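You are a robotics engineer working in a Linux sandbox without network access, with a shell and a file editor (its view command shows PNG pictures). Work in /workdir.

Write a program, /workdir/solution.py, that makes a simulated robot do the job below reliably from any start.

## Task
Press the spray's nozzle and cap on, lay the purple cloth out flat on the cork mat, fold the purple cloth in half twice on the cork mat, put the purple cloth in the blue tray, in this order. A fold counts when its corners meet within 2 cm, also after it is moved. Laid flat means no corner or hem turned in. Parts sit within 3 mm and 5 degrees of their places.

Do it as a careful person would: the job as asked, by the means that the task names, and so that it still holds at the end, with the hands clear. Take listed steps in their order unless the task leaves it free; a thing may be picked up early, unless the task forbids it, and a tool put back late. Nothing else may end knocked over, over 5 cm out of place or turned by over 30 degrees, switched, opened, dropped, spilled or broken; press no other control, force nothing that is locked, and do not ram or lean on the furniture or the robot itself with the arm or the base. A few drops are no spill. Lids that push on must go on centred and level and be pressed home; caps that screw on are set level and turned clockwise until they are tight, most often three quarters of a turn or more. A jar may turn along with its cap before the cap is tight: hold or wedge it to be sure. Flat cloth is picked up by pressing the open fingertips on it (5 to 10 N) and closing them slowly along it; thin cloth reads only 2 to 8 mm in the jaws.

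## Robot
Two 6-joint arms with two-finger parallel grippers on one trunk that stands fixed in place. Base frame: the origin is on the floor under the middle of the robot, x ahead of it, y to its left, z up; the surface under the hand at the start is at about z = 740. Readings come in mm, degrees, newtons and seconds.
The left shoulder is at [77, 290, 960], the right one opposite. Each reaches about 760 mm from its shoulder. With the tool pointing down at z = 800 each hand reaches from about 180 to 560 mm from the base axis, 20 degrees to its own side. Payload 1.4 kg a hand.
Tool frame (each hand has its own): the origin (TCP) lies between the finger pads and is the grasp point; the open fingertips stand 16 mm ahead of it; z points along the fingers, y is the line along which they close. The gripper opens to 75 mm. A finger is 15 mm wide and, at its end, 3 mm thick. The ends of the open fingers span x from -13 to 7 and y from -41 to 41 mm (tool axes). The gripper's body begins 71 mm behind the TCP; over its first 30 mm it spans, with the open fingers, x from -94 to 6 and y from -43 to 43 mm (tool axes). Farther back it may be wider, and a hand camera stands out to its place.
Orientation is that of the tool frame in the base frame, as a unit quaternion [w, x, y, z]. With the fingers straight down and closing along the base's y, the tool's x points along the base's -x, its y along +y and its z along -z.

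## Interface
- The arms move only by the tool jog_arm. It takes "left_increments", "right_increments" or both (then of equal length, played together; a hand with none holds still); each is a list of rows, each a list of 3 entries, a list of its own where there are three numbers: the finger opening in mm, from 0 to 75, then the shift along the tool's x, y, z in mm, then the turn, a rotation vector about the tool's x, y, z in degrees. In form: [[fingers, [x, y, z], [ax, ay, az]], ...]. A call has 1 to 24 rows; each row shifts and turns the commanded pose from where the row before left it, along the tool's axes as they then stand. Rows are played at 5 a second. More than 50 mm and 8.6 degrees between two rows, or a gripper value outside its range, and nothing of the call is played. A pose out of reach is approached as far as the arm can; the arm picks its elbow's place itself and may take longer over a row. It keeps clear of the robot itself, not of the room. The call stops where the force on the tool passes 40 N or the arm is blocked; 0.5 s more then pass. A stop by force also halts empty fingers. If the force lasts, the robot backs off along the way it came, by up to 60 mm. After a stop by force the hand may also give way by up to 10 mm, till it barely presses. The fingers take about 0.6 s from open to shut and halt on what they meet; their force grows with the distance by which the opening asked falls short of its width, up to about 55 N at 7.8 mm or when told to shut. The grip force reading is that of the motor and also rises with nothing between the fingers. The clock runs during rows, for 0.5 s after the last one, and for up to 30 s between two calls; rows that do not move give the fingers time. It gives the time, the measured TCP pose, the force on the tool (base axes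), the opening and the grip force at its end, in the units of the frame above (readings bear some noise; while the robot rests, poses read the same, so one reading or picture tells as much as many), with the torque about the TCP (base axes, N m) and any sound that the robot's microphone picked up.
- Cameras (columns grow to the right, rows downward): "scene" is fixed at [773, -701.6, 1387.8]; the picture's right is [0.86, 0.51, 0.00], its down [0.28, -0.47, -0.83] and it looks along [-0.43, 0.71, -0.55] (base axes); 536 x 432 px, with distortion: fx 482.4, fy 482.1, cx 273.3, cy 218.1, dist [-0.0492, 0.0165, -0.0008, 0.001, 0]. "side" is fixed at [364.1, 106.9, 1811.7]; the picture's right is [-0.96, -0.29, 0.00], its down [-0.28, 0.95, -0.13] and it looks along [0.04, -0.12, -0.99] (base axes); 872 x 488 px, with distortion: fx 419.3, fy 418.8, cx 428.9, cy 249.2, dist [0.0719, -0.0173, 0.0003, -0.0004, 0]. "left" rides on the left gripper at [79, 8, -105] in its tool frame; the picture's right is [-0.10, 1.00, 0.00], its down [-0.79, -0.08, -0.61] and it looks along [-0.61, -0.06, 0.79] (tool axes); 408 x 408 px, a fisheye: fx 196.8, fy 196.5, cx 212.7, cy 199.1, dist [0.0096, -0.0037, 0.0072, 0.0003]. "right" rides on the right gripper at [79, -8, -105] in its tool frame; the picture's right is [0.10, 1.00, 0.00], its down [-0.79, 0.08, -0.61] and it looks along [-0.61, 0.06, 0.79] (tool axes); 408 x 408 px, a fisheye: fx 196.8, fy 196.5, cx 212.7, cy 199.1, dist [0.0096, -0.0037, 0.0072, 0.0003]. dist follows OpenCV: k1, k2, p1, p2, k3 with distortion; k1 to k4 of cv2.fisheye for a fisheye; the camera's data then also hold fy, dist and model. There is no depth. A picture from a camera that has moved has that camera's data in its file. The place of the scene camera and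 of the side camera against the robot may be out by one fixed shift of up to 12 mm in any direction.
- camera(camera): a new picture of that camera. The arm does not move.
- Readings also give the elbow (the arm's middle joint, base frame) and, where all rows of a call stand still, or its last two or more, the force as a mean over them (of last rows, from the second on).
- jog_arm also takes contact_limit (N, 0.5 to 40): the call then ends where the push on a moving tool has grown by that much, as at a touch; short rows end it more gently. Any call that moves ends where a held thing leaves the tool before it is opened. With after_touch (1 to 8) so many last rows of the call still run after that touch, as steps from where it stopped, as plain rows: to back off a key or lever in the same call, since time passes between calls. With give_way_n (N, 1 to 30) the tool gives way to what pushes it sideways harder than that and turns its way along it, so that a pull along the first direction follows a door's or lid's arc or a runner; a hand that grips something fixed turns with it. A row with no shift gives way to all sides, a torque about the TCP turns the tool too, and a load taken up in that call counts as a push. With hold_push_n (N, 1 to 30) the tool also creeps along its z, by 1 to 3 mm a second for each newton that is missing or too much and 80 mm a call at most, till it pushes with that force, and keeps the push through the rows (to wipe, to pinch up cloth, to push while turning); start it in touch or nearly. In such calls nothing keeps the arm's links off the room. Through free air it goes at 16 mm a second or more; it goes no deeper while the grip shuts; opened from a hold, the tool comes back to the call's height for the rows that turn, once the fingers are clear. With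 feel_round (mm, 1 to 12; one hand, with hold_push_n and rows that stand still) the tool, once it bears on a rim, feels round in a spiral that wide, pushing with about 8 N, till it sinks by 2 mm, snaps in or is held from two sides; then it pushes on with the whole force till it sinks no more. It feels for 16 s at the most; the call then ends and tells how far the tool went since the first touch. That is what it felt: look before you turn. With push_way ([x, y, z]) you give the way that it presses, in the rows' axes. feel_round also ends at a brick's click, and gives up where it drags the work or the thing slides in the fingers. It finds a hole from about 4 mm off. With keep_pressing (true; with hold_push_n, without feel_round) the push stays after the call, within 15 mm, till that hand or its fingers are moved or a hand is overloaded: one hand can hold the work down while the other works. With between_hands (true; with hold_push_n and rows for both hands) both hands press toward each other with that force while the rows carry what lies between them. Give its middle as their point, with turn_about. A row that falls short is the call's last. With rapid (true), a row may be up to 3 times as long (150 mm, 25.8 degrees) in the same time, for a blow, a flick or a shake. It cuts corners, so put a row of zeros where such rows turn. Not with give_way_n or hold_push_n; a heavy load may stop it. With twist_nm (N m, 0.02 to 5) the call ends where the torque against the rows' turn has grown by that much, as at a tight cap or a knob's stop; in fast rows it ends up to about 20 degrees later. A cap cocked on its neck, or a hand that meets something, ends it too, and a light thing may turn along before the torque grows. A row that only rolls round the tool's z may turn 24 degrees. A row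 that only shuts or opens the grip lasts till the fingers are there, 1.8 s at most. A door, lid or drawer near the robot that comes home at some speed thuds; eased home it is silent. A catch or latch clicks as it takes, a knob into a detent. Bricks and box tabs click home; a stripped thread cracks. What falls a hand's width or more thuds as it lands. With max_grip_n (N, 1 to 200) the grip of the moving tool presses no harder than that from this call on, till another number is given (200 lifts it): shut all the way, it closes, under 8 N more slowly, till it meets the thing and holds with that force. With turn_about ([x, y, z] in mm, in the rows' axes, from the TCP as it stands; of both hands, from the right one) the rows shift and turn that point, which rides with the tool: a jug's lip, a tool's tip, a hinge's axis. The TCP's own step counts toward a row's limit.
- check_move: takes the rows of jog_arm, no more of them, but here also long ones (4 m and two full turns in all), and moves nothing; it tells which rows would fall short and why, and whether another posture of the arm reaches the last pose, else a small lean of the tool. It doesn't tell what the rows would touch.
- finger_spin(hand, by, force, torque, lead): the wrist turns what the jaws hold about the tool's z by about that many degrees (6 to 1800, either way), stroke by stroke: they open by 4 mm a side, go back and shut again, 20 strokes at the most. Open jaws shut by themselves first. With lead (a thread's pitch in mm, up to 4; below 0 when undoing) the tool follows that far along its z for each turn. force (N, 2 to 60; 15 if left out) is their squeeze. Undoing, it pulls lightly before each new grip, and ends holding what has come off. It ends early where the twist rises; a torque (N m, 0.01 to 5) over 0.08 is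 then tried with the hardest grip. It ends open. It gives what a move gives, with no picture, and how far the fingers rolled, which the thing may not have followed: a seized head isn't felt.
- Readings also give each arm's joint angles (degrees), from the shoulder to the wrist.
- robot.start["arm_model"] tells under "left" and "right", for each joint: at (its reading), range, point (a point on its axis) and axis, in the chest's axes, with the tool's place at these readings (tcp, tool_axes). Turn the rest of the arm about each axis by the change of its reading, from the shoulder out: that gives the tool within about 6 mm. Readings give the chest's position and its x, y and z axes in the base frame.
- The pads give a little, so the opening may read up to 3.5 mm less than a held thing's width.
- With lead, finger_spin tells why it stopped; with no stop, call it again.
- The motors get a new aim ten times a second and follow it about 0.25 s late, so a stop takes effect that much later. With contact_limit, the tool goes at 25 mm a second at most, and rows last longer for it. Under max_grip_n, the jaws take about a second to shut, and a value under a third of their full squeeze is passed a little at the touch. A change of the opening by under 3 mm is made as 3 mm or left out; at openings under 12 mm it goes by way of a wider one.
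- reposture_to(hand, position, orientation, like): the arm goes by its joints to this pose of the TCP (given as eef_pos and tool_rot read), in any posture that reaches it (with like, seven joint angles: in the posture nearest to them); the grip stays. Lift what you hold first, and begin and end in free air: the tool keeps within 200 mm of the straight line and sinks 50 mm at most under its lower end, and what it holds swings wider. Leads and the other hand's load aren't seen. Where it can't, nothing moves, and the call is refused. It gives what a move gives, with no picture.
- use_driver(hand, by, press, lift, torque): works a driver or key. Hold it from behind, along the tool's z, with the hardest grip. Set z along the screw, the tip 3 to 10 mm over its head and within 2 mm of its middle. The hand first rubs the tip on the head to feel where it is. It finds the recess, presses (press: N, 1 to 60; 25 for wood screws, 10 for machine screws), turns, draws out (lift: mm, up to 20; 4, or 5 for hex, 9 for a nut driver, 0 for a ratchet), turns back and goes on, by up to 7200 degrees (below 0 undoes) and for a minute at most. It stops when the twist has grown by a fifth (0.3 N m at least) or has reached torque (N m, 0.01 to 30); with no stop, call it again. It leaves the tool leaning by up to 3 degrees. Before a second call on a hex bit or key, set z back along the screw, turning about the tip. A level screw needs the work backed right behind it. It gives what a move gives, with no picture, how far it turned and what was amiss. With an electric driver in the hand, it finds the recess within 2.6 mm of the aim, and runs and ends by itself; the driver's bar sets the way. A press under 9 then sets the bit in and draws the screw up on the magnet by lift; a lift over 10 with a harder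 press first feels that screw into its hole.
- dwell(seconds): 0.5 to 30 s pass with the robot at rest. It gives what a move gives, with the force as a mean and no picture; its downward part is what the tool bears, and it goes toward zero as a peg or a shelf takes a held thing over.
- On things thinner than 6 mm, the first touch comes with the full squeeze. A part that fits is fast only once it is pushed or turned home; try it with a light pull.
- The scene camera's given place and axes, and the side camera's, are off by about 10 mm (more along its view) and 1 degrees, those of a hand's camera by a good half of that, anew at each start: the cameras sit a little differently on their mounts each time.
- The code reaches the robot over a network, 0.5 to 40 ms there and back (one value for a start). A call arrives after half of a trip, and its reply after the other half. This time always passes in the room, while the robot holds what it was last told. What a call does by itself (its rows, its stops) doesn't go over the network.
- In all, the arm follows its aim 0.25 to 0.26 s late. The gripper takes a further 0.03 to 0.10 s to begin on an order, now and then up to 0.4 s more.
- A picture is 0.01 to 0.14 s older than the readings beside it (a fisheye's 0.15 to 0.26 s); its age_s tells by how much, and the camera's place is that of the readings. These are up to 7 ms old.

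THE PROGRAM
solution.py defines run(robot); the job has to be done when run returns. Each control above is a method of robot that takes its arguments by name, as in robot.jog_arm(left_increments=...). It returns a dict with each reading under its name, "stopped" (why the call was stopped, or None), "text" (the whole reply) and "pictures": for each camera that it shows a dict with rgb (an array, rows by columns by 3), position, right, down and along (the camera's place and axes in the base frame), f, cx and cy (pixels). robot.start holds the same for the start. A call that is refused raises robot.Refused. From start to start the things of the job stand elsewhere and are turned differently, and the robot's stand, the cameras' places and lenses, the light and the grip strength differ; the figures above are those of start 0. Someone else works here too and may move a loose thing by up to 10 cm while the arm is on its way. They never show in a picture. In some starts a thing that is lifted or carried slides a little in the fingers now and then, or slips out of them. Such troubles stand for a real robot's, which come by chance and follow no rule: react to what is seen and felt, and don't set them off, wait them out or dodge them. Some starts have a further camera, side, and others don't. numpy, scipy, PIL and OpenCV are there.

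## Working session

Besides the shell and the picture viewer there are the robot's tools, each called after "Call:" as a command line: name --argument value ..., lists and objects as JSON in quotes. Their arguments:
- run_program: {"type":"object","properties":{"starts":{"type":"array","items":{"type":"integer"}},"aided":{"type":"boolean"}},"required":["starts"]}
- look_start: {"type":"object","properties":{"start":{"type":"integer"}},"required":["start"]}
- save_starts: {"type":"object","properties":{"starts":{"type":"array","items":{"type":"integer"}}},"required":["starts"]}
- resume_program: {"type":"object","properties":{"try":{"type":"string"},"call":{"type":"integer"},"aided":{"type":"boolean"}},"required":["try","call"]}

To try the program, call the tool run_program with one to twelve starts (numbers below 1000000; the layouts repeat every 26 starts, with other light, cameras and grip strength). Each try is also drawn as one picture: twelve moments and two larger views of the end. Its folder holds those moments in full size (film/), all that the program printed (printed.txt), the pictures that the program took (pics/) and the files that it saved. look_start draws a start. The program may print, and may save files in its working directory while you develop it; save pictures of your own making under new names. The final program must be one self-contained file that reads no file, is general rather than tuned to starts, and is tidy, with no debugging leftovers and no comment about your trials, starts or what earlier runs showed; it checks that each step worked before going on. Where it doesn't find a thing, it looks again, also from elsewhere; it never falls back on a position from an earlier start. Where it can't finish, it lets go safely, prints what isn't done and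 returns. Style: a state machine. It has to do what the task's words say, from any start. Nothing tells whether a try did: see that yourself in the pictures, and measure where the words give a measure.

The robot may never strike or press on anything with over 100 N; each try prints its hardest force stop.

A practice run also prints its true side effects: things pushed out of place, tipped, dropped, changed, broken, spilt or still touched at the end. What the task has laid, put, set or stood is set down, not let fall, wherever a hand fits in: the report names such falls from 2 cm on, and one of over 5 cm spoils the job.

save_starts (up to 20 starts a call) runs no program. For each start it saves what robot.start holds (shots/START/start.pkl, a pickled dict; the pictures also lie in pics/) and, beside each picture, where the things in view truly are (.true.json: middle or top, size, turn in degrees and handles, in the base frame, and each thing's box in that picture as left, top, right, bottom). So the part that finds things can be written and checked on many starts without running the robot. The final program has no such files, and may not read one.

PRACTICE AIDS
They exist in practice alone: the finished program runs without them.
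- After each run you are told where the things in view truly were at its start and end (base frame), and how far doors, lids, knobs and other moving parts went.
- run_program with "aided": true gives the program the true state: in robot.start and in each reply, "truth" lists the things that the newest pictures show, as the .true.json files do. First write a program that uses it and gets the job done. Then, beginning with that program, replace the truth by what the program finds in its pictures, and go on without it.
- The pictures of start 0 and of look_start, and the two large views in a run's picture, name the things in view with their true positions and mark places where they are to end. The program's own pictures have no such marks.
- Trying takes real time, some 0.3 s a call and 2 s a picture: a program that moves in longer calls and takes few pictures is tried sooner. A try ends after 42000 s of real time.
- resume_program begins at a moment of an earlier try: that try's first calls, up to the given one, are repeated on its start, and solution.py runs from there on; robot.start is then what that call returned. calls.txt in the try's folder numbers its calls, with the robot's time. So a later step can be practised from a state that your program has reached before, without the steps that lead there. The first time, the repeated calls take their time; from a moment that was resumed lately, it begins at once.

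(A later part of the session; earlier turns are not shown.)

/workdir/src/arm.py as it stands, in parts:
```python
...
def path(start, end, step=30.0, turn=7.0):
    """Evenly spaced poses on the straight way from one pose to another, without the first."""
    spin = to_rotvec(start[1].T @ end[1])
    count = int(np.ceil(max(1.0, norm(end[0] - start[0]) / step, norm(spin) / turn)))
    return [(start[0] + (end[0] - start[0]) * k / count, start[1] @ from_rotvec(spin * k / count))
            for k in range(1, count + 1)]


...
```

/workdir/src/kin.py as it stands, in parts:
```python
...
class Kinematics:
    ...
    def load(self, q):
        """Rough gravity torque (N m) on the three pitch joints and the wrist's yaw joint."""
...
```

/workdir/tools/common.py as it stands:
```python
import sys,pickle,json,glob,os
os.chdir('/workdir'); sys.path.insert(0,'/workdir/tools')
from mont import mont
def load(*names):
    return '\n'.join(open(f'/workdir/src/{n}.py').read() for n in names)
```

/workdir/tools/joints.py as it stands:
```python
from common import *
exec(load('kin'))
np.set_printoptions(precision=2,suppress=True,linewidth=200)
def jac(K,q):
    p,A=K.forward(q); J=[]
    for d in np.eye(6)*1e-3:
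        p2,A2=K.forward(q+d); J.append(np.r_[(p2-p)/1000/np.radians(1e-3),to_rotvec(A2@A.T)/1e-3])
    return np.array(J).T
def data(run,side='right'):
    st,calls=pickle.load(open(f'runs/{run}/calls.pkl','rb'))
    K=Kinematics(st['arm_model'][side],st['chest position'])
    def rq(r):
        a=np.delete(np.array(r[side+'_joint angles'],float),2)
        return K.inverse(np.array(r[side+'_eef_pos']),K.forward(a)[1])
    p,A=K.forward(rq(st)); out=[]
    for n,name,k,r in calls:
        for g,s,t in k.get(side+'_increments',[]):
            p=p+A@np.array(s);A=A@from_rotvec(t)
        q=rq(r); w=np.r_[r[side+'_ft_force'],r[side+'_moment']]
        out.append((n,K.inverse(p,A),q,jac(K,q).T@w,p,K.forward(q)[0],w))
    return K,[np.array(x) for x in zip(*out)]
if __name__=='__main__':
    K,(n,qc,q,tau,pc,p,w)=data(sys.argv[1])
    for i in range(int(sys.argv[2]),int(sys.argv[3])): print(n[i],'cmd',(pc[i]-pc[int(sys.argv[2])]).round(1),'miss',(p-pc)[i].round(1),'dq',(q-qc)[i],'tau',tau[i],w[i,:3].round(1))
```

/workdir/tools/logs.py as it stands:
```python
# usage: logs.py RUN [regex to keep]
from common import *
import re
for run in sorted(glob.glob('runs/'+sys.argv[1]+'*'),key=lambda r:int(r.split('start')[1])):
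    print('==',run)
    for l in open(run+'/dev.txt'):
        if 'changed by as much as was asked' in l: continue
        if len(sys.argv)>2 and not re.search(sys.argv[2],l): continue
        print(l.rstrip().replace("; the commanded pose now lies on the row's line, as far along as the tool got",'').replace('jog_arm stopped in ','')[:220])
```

```bash
cd /workdir && python3 tools/logs.py 018_start0 | grep -v sink | cut -c1-230; python3 tools/logs.py 018_start2 | cut -c1-200 | awk '!/sink/ || !/sink 0\./'; python3 tools/logs.py 018_start19 | cut -c1-200 | awk '!/sink/ || !/sink 0\./'
```

```text
== runs/018_start0
[22] left 7 5
[44] right 7 4
[57]     start [('bottle', [491.4, -237.4, 797.0], -74.0, 0), ('nozzle', [394.5, -260.7, 748.0], 77.0, 0), ('cap', [346.5, -242.9, 753.0], 71.0, 90)]
[57]       rested Cap [([346.5, -240.1, 758.0], np.float64(101.3)), ([346.0, -242.6, 753.0], np.float64(158.0))]
[57]       rested Cap [([482.5, -239.6, 758.0], np.float64(56.6)), ([487.0, -236.1, 753.0], np.float64(50.9))]
[57]       rested Cap [([482.6, -239.4, 758.0], np.float64(56.6)), ([483.6, -239.9, 753.0], np.float64(51.1))]
[57]    find Cap [([346.0, -242.6, 753.0], 0.94), ([482.5, -239.6, 758.0], 0.7), ([482.6, -239.4, 758.0], 0.71)]
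[57]       rested Bottle [([355.3, -240.4, 783.5], np.float64(88.0))]
[57]       rested Bottle [([490.9, -238.1, 783.5], np.float64(141.9))]
[57]       rested Bottle [([355.1, -240.4, 783.5], np.float64(88.1))]
[57]       rested Bottle [([491.1, -238.1, 783.5], np.float64(141.9))]
[57]    find Bottle [([490.9, -238.1, 783.5], 0.72), ([491.1, -238.1, 783.5], 0.73)]
[57]       rested Nozzle [([395.1, -261.3, 748.0], np.float64(70.0)), ([394.6, -260.8, 747.0], np.float64(58.1))]
[57]       rested Nozzle [([404.2, -407.9, 748.0], np.float64(27.1)), ([403.5, -408.4, 747.0], np.float64(25.2))]
[57]    find Nozzle [([395.1, -261.3, 748.0], 1.0), ([404.2, -407.9, 748.0], 0.04)]
[58] CHECKPOINT found t 65.7 call 58
[64]       rested Nozzle [([394.8, -260.8, 748.0], np.float64(42.8)), ([395.6, -259.6, 747.0], np.float64(31.8))]
[64]    inspect [ 394.8 -260.8  748. ] [ 0.  0. -1.] [1.0, 1.0]
[64]     seen [('nozzle', [394.5, -260.7, 748.0], 77.0, 0)]
[64] mount nozzle (10, 15) (-80, 15) 0.33 0.41
[70]    bottle [ 490.6 -238.7  783.5] [0.78, 0.56]
[77]    grasp 40.0 [ 404.8 -249.2  748. ] 0.0 trim [-0.5 -0.8 -0.1] 1.2
[77] Traceback (most recent call last):
  File "solution.py", line 1306, in run
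    try: experiment(W[0],rig,extra)
         ~~~~~~~~~~^^^^^^^^^^^^^^^^
  File "solution.py", line 1522, in experiment
    mount(R,nozzle,bottle)
    ~~~~~^^^^^^^^^^^^^^^^^
  File "solution.py", line 1509, in mount
    held=grasp(arm,part,A); arm.shift(UP*60,step=15); over_bottle(arm,bottle.centre)
  File "solution.py", line 1094, in grasp
    raise Failed(f"the {part.name} is not where it was seen")
<run_path>.Failed: the nozzle is not where it was seen

== runs/018_start2
[22] left 7 5
[44] right 7 3
[57]     start [('bottle', [305.6, -271.7, 797.0], -51.0, 0), ('nozzle', [419.5, -258.6, 748.0], 41.0, 0), ('cap', [615.1, -213.8, 753.0], -101.0, 90)]
[57]       rested Cap [([297.5, -276.6, 758.0], np.float64(48.3)), ([303.6, -276.6, 753.0], np.float64(51.2))]
[57]       rested Cap [([617.5, -213.3, 758.0], np.float64(60.1)), ([615.0, -214.7, 753.0], np.float64(115.0))]
[57]       rested Cap [([297.3, -276.2, 758.0], np.float64(48.3)), ([303.9, -276.7, 753.0], np.float64(51.2))]
[57]    find Cap [([303.6, -276.6, 753.0], 0.58), ([615.0, -214.7, 753.0], 0.97), ([303.9, -276.7, 753.0], 0.59)]
[57]       rested Bottle [([305.1, -271.8, 783.5], np.float64(98.0))]
[57]       rested Bottle [([618.4, -214.5, 783.5], np.float64(53.3))]
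[57]       rested Bottle [([305.3, -272.0, 783.5], np.float64(98.1))]
[57]       rested Bottle [([619.9, -215.2, 783.5], np.float64(53.8))]
[57]    find Bottle [([305.1, -271.8, 783.5], 0.58), ([305.3, -272.0, 783.5], 0.58)]
[57]       rested Nozzle [([419.4, -259.4, 748.0], np.float64(62.9)), ([419.9, -259.4, 747.0], np.float64(54.0))]
[57]       rested Nozzle [([191.8, -319.1, 748.0], np.float64(5.7)), ([190.1, -320.6, 747.0], np.float64(8.1))]
[57]    find Nozzle [([419.4, -259.4, 748.0], 0.98), ([190.1, -320.6, 747.0], 0.23)]
[58] CHECKPOINT found t 64.7 call 58
[64]       rested Nozzle [([419.7, -259.1, 748.0], np.float64(43.1)), ([420.7, -257.9, 747.0], np.float64(30.8))]
[64]    inspect [ 419.7 -259.1  748. ] [ 0.  0. -1.] [1.0, 1.0]
[64]     seen [('nozzle', [419.5, -258.6, 748.0], 41.0, 0)]
[64] mount nozzle (-25, 15) (95, 15) 3.15 0.35
[70]    bottle [ 304.8 -271.9  783.5] [0.78, 0.46]
[77]    grasp 40.0 [ 419.4 -258.6  748. ] 1.0 trim [-0.2  1.4 -0. ] 0.0
[80]       sink 1.4 [0.8 0.  2.7] [0.  0.6 1.4] False
[83]    grasp 18.0 [ 419.9 -258.8  748. ] 1.0 trim [-0.2  0.4 -0. ] 0.6
[91]    grasp 0.0 [ 420.1 -258.7  748. ] 1.0 trim [-0.3 -0.3 -0. ] 0.0
[94]    closed 12.8 [ 420.3 -258.4  748. ]
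[94]    closed [ 419.7 -258.1  748. ] [ 0.  0. -1.] 0.69 [ 4.4  0.  12.9]
[104]    over 16.0 [-0.6 -0.1  0. ] 0.6 slid 0.3 trim [ 0.5 -2.   0.6]
[104]     over [('nozzle', [306.6, -273.7, 877.0], 160.0, 1), ('bottle', [305.6, -271.7, 797.0], -51.0, 0)]
[111]    over 6.0 [0.2 0.3 0. ] 0.67 slid 0.3 trim [ 0.6 -1.7  0.8]
[111]     over [('nozzle', [304.6, -269.7, 866.0], 161.0, 0), ('bottle', [305.6, -271.7, 797.0], -51.0, 0)]
[115]       sink 1.9 [-1.1  0.3 12.3] [ 0.1 -0.5  2.4] False
[116]       sink 7.7 [-0.6  0.7 11.1] [-1.9  0.6  8.2] False
[117]       sink 8.7 [-0.7  0.4 10.8] [0.3 0.1 9.2] False
[118]       sink 11.0 [-0.4  1.3 10.1] [-0.1  0.3 11.5] False
[119]       sink 14.3 [-0.   0.1  8.9] [-1.1  1.8 14.8] False
[120]       sink 13.7 [-0.6 -0.2  8.4] [ 0.8  1.9 14.2] False
[121] TEXT heard: snap
[121]       sink 13.9 [-0.8  0.6  6.8] [ 0.   0.6 14.4] True
[121]    pushed 13.9 0.77 True
[121]     pushed [('nozzle', [303.6, -268.7, 855.0], 160.0, 1), ('bottle', [303.6, -269.7, 797.0], -52.0, 0)]
[123]     released [('nozzle', [303.6, -268.7, 854.0], 160.0, 1), ('bottle', [303.6, -269.7, 797.0], -52.0, 0)]
[129]    bottle [ 302.6 -269.8  783.5] [0.78, 0.5]
[129] RESULT nozzle True -0.4 [0.85, 0.98]
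[129]     end [('nozzle', [303.6, -268.7, 854.0], 160.0, 1), ('bottle', [303.6, -269.7, 797.0], -52.0, 0)]
[130] CHECKPOINT nozzle t 133.5 call 130
[136]       rested Cap [([600.3, -213.0, 758.0], np.float64(28.9)), ([616.0, -215.0, 753.0], np.float64(87.8))]
[136]    inspect [ 616. -215.  753.] [0.2 1.  0. ] [0.98, 1.0]
[136]       end -0.6 0.9 0.25
[136]     seen [('cap', [615.1, -213.8, 753.0], -101.0, 90)]
[136]    turn cap (-105, -5) (25, -5) 431.82 31.66 [0.9 0.5 0. ]
[142]       sink 1.6 [0.7 0.2 0.1] [0.4 1.1 1.5] False
[144]    grasp 40.0 [ 622.  -217.2  753. ] 0.77 trim [0. 0. 0.] 1.6
[148]       sink 1.0 [-0.9  0.3  0.3] [-3.3  0.2  1.1] False
[150]    grasp 23.0 [ 618.4 -215.3  753. ] 0.46 trim [-7.1  2.8  0.9] 1.0
[150] Traceback (most recent call last):
  File "solution.py", line 1306, in run
    try: experiment(W[0],rig,extra)
         ~~~~~~~~~~^^^^^^^^^^^^^^^^
  File "solution.py", line 1524, in experiment
    mount(R,cap,bottle)
    ~~~~~^^^^^^^^^^^^^^
  File "solution.py", line 1502, in mount
    part=turn_over(arm,part,vec(np.clip(390,c[0]-130,c[0]+130),c[1]-110,MAT_Z))
  File "solution.py", line 1150, in turn_over
    held = grasp(arm, part, FINE[picks[pick]])
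  File "solution.py", line 1094, in grasp
    raise Failed(f"the {part.name} is not where it was seen")
<run_path>.Failed: the cap is not where it was seen

== runs/018_start19
[7] skip left [510.   75.9 893. ] -6.27
[19] left 6 3
[41] right 7 5
[54]     start [('bottle', [658.8, -306.1, 797.0], -100.0, 0), ('nozzle', [485.4, -341.2, 748.0], 77.0, 0), ('cap', [386.5, -328.2, 753.0], -159.0, 90)]
[54]       rested Cap [([654.4, -306.3, 758.0], np.float64(52.0)), ([655.0, -305.3, 753.0], np.float64(59.9))]
[54]       rested Cap [([386.2, -324.2, 758.0], np.float64(62.6)), ([385.7, -328.7, 753.0], np.float64(162.6))]
[54]       rested Cap [([654.6, -306.6, 758.0], np.float64(52.0)), ([655.1, -305.5, 753.0], np.float64(59.8))]
[54]    find Cap [([655.0, -305.3, 753.0], 0.59), ([385.7, -328.7, 753.0], 0.99), ([655.1, -305.5, 753.0], 0.61)]
[54]       rested Bottle [([658.9, -306.8, 783.5], np.float64(139.9))]
[54]       rested Bottle [([384.6, -324.2, 783.5], np.float64(69.7))]
[54]       rested Bottle [([384.8, -323.6, 783.5], np.float64(69.7))]
[54]       rested Bottle [([659.0, -306.8, 783.5], np.float64(140.1))]
[54]    find Bottle [([658.9, -306.8, 783.5], 0.8), ([659.0, -306.8, 783.5], 0.79)]
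[54]       rested Nozzle [([485.4, -341.9, 748.0], np.float64(68.7)), ([485.6, -342.4, 747.0], np.float64(48.9))]
[54]       rested Nozzle [([266.8, -438.4, 748.0], np.float64(7.6)), ([265.6, -439.4, 747.0], np.float64(8.0))]
[54]    find Nozzle [([485.4, -341.9, 748.0], 0.87), ([266.8, -438.4, 748.0], 0.19)]
[55] CHECKPOINT found t 58.3 call 55
[61]       rested Nozzle [([484.7, -342.4, 748.0], np.float64(46.5)), ([486.4, -341.2, 747.0], np.float64(32.8))]
[61]    inspect [ 484.7 -342.4  748. ] [ 0.  0. -1.] [1.0, 1.0]
[61]     seen [('nozzle', [485.4, -341.2, 748.0], 77.0, 0)]
[61] mount nozzle (-4, 35) (-4, 35) 0.07 52.74
[67]    bottle [ 659.  -306.1  783.5] [0.73, 0.83]
[71]       sink 1.1 [0.1 0.  2.7] [ 0.3 -0.1  1.1] False
[74]    grasp 40.0 [ 484.9 -342.2  748. ] 1.0 trim [ 0.5 -1.1  0.6] 0.45
[80]    grasp 18.0 [ 485.1 -342.4  748. ] 1.0 trim [ 0.3 -0.8  0.3] 0.0
[82]       sink 1.1 [ 0.9  0.7 11.6] [ 0.2 -0.6  1.2] False
[88]    grasp 0.0 [ 484.6 -342.3  748. ] 1.0 trim [ 0.2 -0.2  0.2] 0.0
[91]    closed 12.8 [ 484.6 -342.2  748. ]
[91]    closed [ 485.  -342.3  748. ] [ 0.  0. -1.] 0.7 [ 4.9 -0.  12.4]
[100]    over 16.0 [0.5 0.  0. ] 0.84 slid 0.1 trim [-5.9  2.3 -4.4]
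[100]     over [('nozzle', [649.8, -304.0, 871.0], 77.0, 1), ('bottle', [658.8, -306.1, 797.0], -100.0, 0)]
[102]       sink 1.7 [-1.2 -0.   2.8] [0.  0.6 1. ] False
[103]       sink 1.2 [1.5 0.  1.7] [-2.2 -0.4  0.5] False
[106]    over 6.0 [-0.1  0.2  0. ] 0.84 slid 0.0 trim [-6.2  2.6 -4.5]
[106]     over [('nozzle', [654.8, -305.0, 869.0], 77.0, 0), ('bottle', [658.8, -306.1, 797.0], -100.0, 0)]
[108]       sink 1.2 [-0.1 -0.6 14.3] [-1.5 -0.5  0.7] False
[111]       sink 2.7 [ 2.2  0.2 11.5] [-0.2  0.   2.8] False
[112]       sink 6.5 [ 8.3 -0.2 13.7] [2.  1.  6.6] False
[112]    pushed 6.5 7.66 False
[112]     pushed [('nozzle', [662.8, -306.1, 862.0], 77.0, 2), ('bottle', [662.8, -306.1, 798.0], -100.0, 4)]
[116]       sink 1.4 [-0.9  0.2  5.9] [ 0.6 -0.3  0.1] False
[117]       sink 1.4 [-2.4  0.6  2.1] [ 0.2 -0.1  0.8] False
[120]    over 16.0 [0.3 0.1 0. ] 0.79 slid 0.1 trim [-7.5  2.  -5.6]
[120]     over [('nozzle', [651.8, -306.0, 878.0], 77.0, 1), ('bottle', [658.8, -306.1, 797.0], -100.0, 0)]
[122]       sink 1.2 [-2.1 -1.1 -2. ] [1.9 0.4 0.5] False
[124]    over 6.0 [ 0.7 -0.2  0. ] 0.83 slid 0.1 trim [-7.5  2.1 -5.6]
[124]     over [('nozzle', [654.8, -306.0, 867.0], 77.0, 1), ('bottle', [658.8, -306.1, 797.0], -100.0, 0)]
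[126]       sink 1.5 [-0.1 -0.2 18. ] [0.2 0.7 0.3] False
[127]       sink 1.4 [-1.8  0.5 12.8] [0.6 0.2 0.2] False
[129]       sink 1.4 [ 0.7 -0.1 12.8] [-0.2  0.3  0.8] False
[130]       sink 3.2 [ 2.1 -0.3 10.6] [1.3 0.5 3. ] False
[131]       sink 8.8 [ 4.9 -0.7 11.4] [ 0.2 -0.7  8.6] False
[132]       sink 10.5 [ 3.6 -0.8  9.3] [-2.   0.1 10.3] False
[133]       sink 14.1 [2.2 0.  8.2] [-3.6  0.7 13.9] False
[134]       sink 18.3 [3.1 0.8 7. ] [-3.8 -0.4 18.1] False
[135] TEXT heard: snap
[135]       sink 21.5 [ 2.6 -0.3  2.7] [-3.4  0.2 21.3] True
[135]    pushed 21.5 -3.34 True
[135]     pushed [('nozzle', [657.8, -307.0, 854.0], 75.0, 1), ('bottle', [657.8, -307.0, 797.0], -100.0, 0)]
[137]     released [('nozzle', [657.8, -307.0, 854.0], 75.0, 1), ('bottle', [657.8, -307.0, 797.0], -99.0, 0)]
[143]    bottle [ 657.6 -306.9  783.5] [0.76, 0.79]
[143] RESULT nozzle True -1.1 [0.97, 0.76]
[143]     end [('nozzle', [657.8, -307.0, 854.0], 75.0, 1), ('bottle', [657.8, -307.0, 797.0], -99.0, 0)]
[144] CHECKPOINT nozzle t 134.7 call 144
[150]       rested Cap [([398.0, -350.0, 758.0], np.float64(1.6)), ([390.0, -334.4, 753.0], np.float64(1.3))]
[150]    inspect [ 398. -350.  758.] [ 0.  0. -1.] [0.0, 0.0]
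[153]       rested Cap [([397.4, -305.9, 758.0], np.float64(10.4)), ([365.7, -351.5, 753.0], np.float64(8.0))]
[153]    inspect [ 397.4 -305.9  758. ] [ 0.  0. -1.] [0.0, 0.0, 0.0]
[157]       rested Cap [([373.8, -351.5, 758.0], np.float64(15.3)), ([363.9, -351.5, 753.0], np.float64(11.5))]
[157]    inspect [ 373.8 -351.5  758. ] [ 0.  0. -1.] [0.0, 0.0, 0.0, 0.34]
[157] Traceback (most recent call last):
  File "solution.py", line 1306, in run
    try: experiment(W[0],rig,extra)
         ~~~~~~~~~~^^^^^^^^^^^^^^^^
  File "solution.py", line 1524, in experiment
    mount(R,cap,bottle)
    ~~~~~^^^^^^^^^^^^^^
  File "solution.py", line 1499, in mount
    part=inspect(arm,part); st('seen',part.name)
  File "solution.py", line 1496, in inspect
    raise Failed('inspect')
<run_path>.Failed: inspect
```

```bash
cd /workdir && python3 tools/logs.py 018_start19 | awk -F'[][]' '$2>=92 && $2<=135' | cut -c1-120 | grep sink; python3 - <<'E'
import sys; sys.path.insert(0,'tools')
from joints import *
K,(n,qc,q,tau,pc,p,w)=data('018_start19')
st,calls=pickle.load(open('runs/018_start19/calls.pkl','rb'))
for i in range(len(n)):
    if 94<=n[i]<=112: print(n[i],len(calls[i][2].get('right_increments',[])),'dcmd',(pc[i]-pc[i-1]).round(1),'dp',(p[i]-p[i-1]).round(1),'dqc',(qc[i]-qc[i-1])[1:4],'dq',(q[i]-q[i-1])[1:4],'err',(q-qc)[i][1:4],q[i][1:4].round(0))
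print([k for k in calls[-1][3]]); print([(k,v) for c in calls if c[0]==135 for k,v in c[3].items() if not k.startswith(('left','right'))])
E
```

```text
[96]       sink 0.0 [-2.3  0.9  2.2] [ 1.9 -0.1 -0.1] False
[97]       sink 0.0 [-0.7 -0.2  3.5] [-3.5  0.  -0.1] False
[98]       sink 0.0 [-0.9 -0.5 -5.3] [ 1.3 -0.3 -0.6] False
[101]       sink 0.0 [0.4 0.9 5.7] [-3.   0.5 -0.7] False
[102]       sink 1.7 [-1.2 -0.   2.8] [0.  0.6 1. ] False
[103]       sink 1.2 [1.5 0.  1.7] [-2.2 -0.4  0.5] False
[104]       sink 0.5 [ 0.1  0.5 -0.3] [0.3 0.3 0.4] False
[107]       sink 0.0 [-0.8 -0.9 15.6] [-3.3 -0.1 -0.5] False
[108]       sink 1.2 [-0.1 -0.6 14.3] [-1.5 -0.5  0.7] False
[109]       sink 0.2 [-1.7 -0.2 11.2] [ 0.  -0.1  0.3] False
[110]       sink 0.0 [-0.7  0.9  9.9] [-3.   0.1 -0.1] False
[111]       sink 2.7 [ 2.2  0.2 11.5] [-0.2  0.   2.8] False
[112]       sink 6.5 [ 8.3 -0.2 13.7] [2.  1.  6.6] False
[115]       sink 0.0 [-1.2  0.5  5.3] [-2.1 -0.4 -1.3] False
[116]       sink 1.4 [-0.9  0.2  5.9] [ 0.6 -0.3  0.1] False
[117]       sink 1.4 [-2.4  0.6  2.1] [ 0.2 -0.1  0.8] False
[118]       sink 0.0 [-1.2  0.4 -1.3] [-4.  -0.5 -1.4] False
[121]       sink 0.0 [-1.8 -0.9  4.7] [-2.6 -0.1 -0.7] False
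[122]       sink 1.2 [-2.1 -1.1 -2. ] [1.9 0.4 0.5] False
[125]       sink 0.0 [ 0.7  0.1 19.8] [-3.6  0.2 -1.2] False
[126]       sink 1.5 [-0.1 -0.2 18. ] [0.2 0.7 0.3] False
[127]       sink 1.4 [-1.8  0.5 12.8] [0.6 0.2 0.2] False
[128]       sink 0.0 [-0.1  0.3 12.2] [-2.8  0.5 -0.6] False
[129]       sink 1.4 [ 0.7 -0.1 12.8] [-0.2  0.3  0.8] False
[130]       sink 3.2 [ 2.1 -0.3 10.6] [1.3 0.5 3. ] False
[131]       sink 8.8 [ 4.9 -0.7 11.4] [ 0.2 -0.7  8.6] False
[132]       sink 10.5 [ 3.6 -0.8  9.3] [-2.   0.1 10.3] False
[133]       sink 14.1 [2.2 0.  8.2] [-3.6  0.7 13.9] False
[134]       sink 18.3 [3.1 0.8 7. ] [-3.8 -0.4 18.1] False
[135]       sink 21.5 [ 2.6 -0.3  2.7] [-3.4  0.2 21.3] True
94 7 dcmd [171.8  40.9  -0.4] dp [170.6  41.2   3.5] dqc [ 43.4  -68.49  24.64] dq [ 42.37 -67.45  24.38] err [-0.84  1.3  -1.68] [55. 39. 44.]
95 3 dcmd [  0.2  -0.5 -21.7] dp [ -5.7  -0.3 -28.6] dqc [-0.8   6.37 -5.39] dq [ 0.22  4.95 -2.78] err [ 0.19 -0.11  0.94] [56. 44. 41.]
96 1 dcmd [ 2.5 -0.8 -2.7] dp [ 2.  -0.4 -2.4] dqc [ 0.4   0.04 -0.8 ] dq [-0.19  1.19 -1.6 ] err [-0.41  1.04  0.14] [55. 45. 39.]
97 1 dcmd [ 1.3 -0.6 -2. ] dp [ 1.5 -1.1  1.4] dqc [ 0.22  0.12 -0.52] dq [ 0.52 -1.24  0.62] err [-0.12 -0.32  1.28] [56. 44. 40.]
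98 1 dcmd [ 0.4  0.1 -2.9] dp [-0.  -0.4 -8.7] dqc [-0.12  0.94 -0.97] dq [-0.46  2.93 -2.67] err [-0.45  1.67 -0.42] [56. 47. 37.]
99 1 dcmd [0. 0. 0.] dp [ 1.2 -0.4  1.4] dqc [0. 0. 0.] dq [ 0.35 -0.92  0.47] err [-0.11  0.75  0.05] [56. 46. 38.]
101 1 dcmd [ 3.5 -0.9 -1.3] dp [ 6.2 -0.4  4.7] dqc [ 1.37 -2.22  0.79] dq [ 0.62 -1.6  -0.33] err [-0.85  1.38 -1.07] [56. 45. 37.]
102 1 dcmd [-0.2 -0.6 -3. ] dp [-2. -1. -4.] dqc [ 0.38 -0.2   0.14] dq [0.05 0.52 0.03] err [-1.18  2.09 -1.18] [57. 45. 38.]
103 1 dcmd [ 0.7 -0.  -2.8] dp [ 2.8  0.1 -0.7] dqc [ 0.58 -0.58  0.2 ] dq [ 0.86 -1.35  0.3 ] err [-0.91  1.32 -1.08] [57. 44. 38.]
104 1 dcmd [-0.9 -0.1 -1.7] dp [-1.1  0.4 -1.7] dqc [-0.02  0.31 -0.04] dq [-0.03  0.29  0.04] err [-0.91  1.3  -1.  ] [57. 44. 38.]
105 1 dcmd [0. 0. 0.] dp [ 0.   0.  -0.1] dqc [0. 0. 0.] dq [ 0.    0.02 -0.02] err [-0.91  1.32 -1.02] [57. 44. 38.]
107 1 dcmd [ 0.1 -0.4 -1.9] dp [-0.4 -1.5 -2.8] dqc [ 0.22 -0.02 -0.08] dq [ 0.29 -0.05  0.06] err [-0.84  1.29 -0.88] [58. 44. 38.]
108 1 dcmd [ 0.4  0.5 -1.9] dp [ 0.3  0.3 -1.9] dqc [ 0.18  0.08 -0.24] dq [ 0.42 -0.46  0.24] err [-0.6   0.74 -0.41] [58. 44. 38.]
109 1 dcmd [ 0.   0.3 -1.9] dp [-1.2  0.3 -2.8] dqc [-0.02  0.48 -0.45] dq [0.09 0.28 0.04] err [-0.49  0.54  0.07] [58. 44. 38.]
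110 1 dcmd [ 1.   0.1 -1.9] dp [ 1.1  1.2 -1.1] dqc [ 0.15  0.21 -0.5 ] dq [ 0.12  0.12 -0.44] err [-0.52  0.46  0.14] [58. 44. 38.]
111 1 dcmd [ 0.3 -0.6 -1.9] dp [ 1.9 -0.7  0.4] dqc [-0.01  0.49 -0.58] dq [ 0.02  0.11 -0.63] err [-0.49  0.07  0.08] [58. 44. 37.]
112 1 dcmd [-1.3 -0.2 -2. ] dp [ 4.6 -0.3  0.6] dqc [-0.33  1.02 -0.54] dq [-0.24  1.01 -2.17] err [-0.39  0.06 -1.55] [58. 45. 35.]
['stopped', 't', 'left_eef_pos', 'left_tool_rot', 'left_ft_force', 'left_mean force', 'left_moment', 'left_grip_width', 'left_grip_force', 'left_joint angles', 'left_elbow', 'right_eef_pos', 'right_tool_rot', 'right_ft_force', 'right_mean force', 'right_moment', 'right_grip_width', 'right_grip_force', 'right_joint angles', 'right_elbow', "right joints allow a turn about the tool's z of", 'chest position', 'chest axes']
[('stopped', None), ('t', 121.4), ('chest position', [-0.6, 0.1, 960.0]), ('chest axes', [[1.0, 0.0, 0.0005], [0.0, 1.0, -0.0002], [-0.0005, 0.0002, 1.0]]), ('heard', 'snap')]
```

```bash
cd /workdir; wc -l src/*.py; cat tools/build.sh; ls runs
```

```text
  194 src/arm.py
   42 src/arm0.py
  223 src/calib.py
   70 src/clothsee.py
   93 src/dev.py
   14 src/dev0.py
  162 src/exp_base.py
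   47 src/exp_mount.py
    7 src/exp_spray.py
  138 src/kin.py
  168 src/parts.py
  157 src/plan.py
  196 src/spray.py
   70 src/view.py
 1581 total
#!/bin/bash
# usage: build.sh exp_file   (dev build)
cd /workdir; cat src/kin.py src/view.py src/calib.py src/arm.py $(for f in $EXTRA; do echo src/$f.py; done) src/dev.py src/exp_base.py $1 > solution.py; python3 -m py_compile solution.py
003_start0
004_start0
004_start1
004_start3
005_start1
005_start18
005_start2
005_start45
006_start0
006_start1
007_start0
008_start0
009_start0
010_start0
011_start0
011_start1
011_start2
011_start3
012_start0
013_start0
013_start1
013_start2
013_start3
013_start4
013_start5
014_start1
015_start1
016_start0
016_start1
016_start13
016_start2
017_start0
017_start2
017_start31
018_start0
018_start19
018_start2
```

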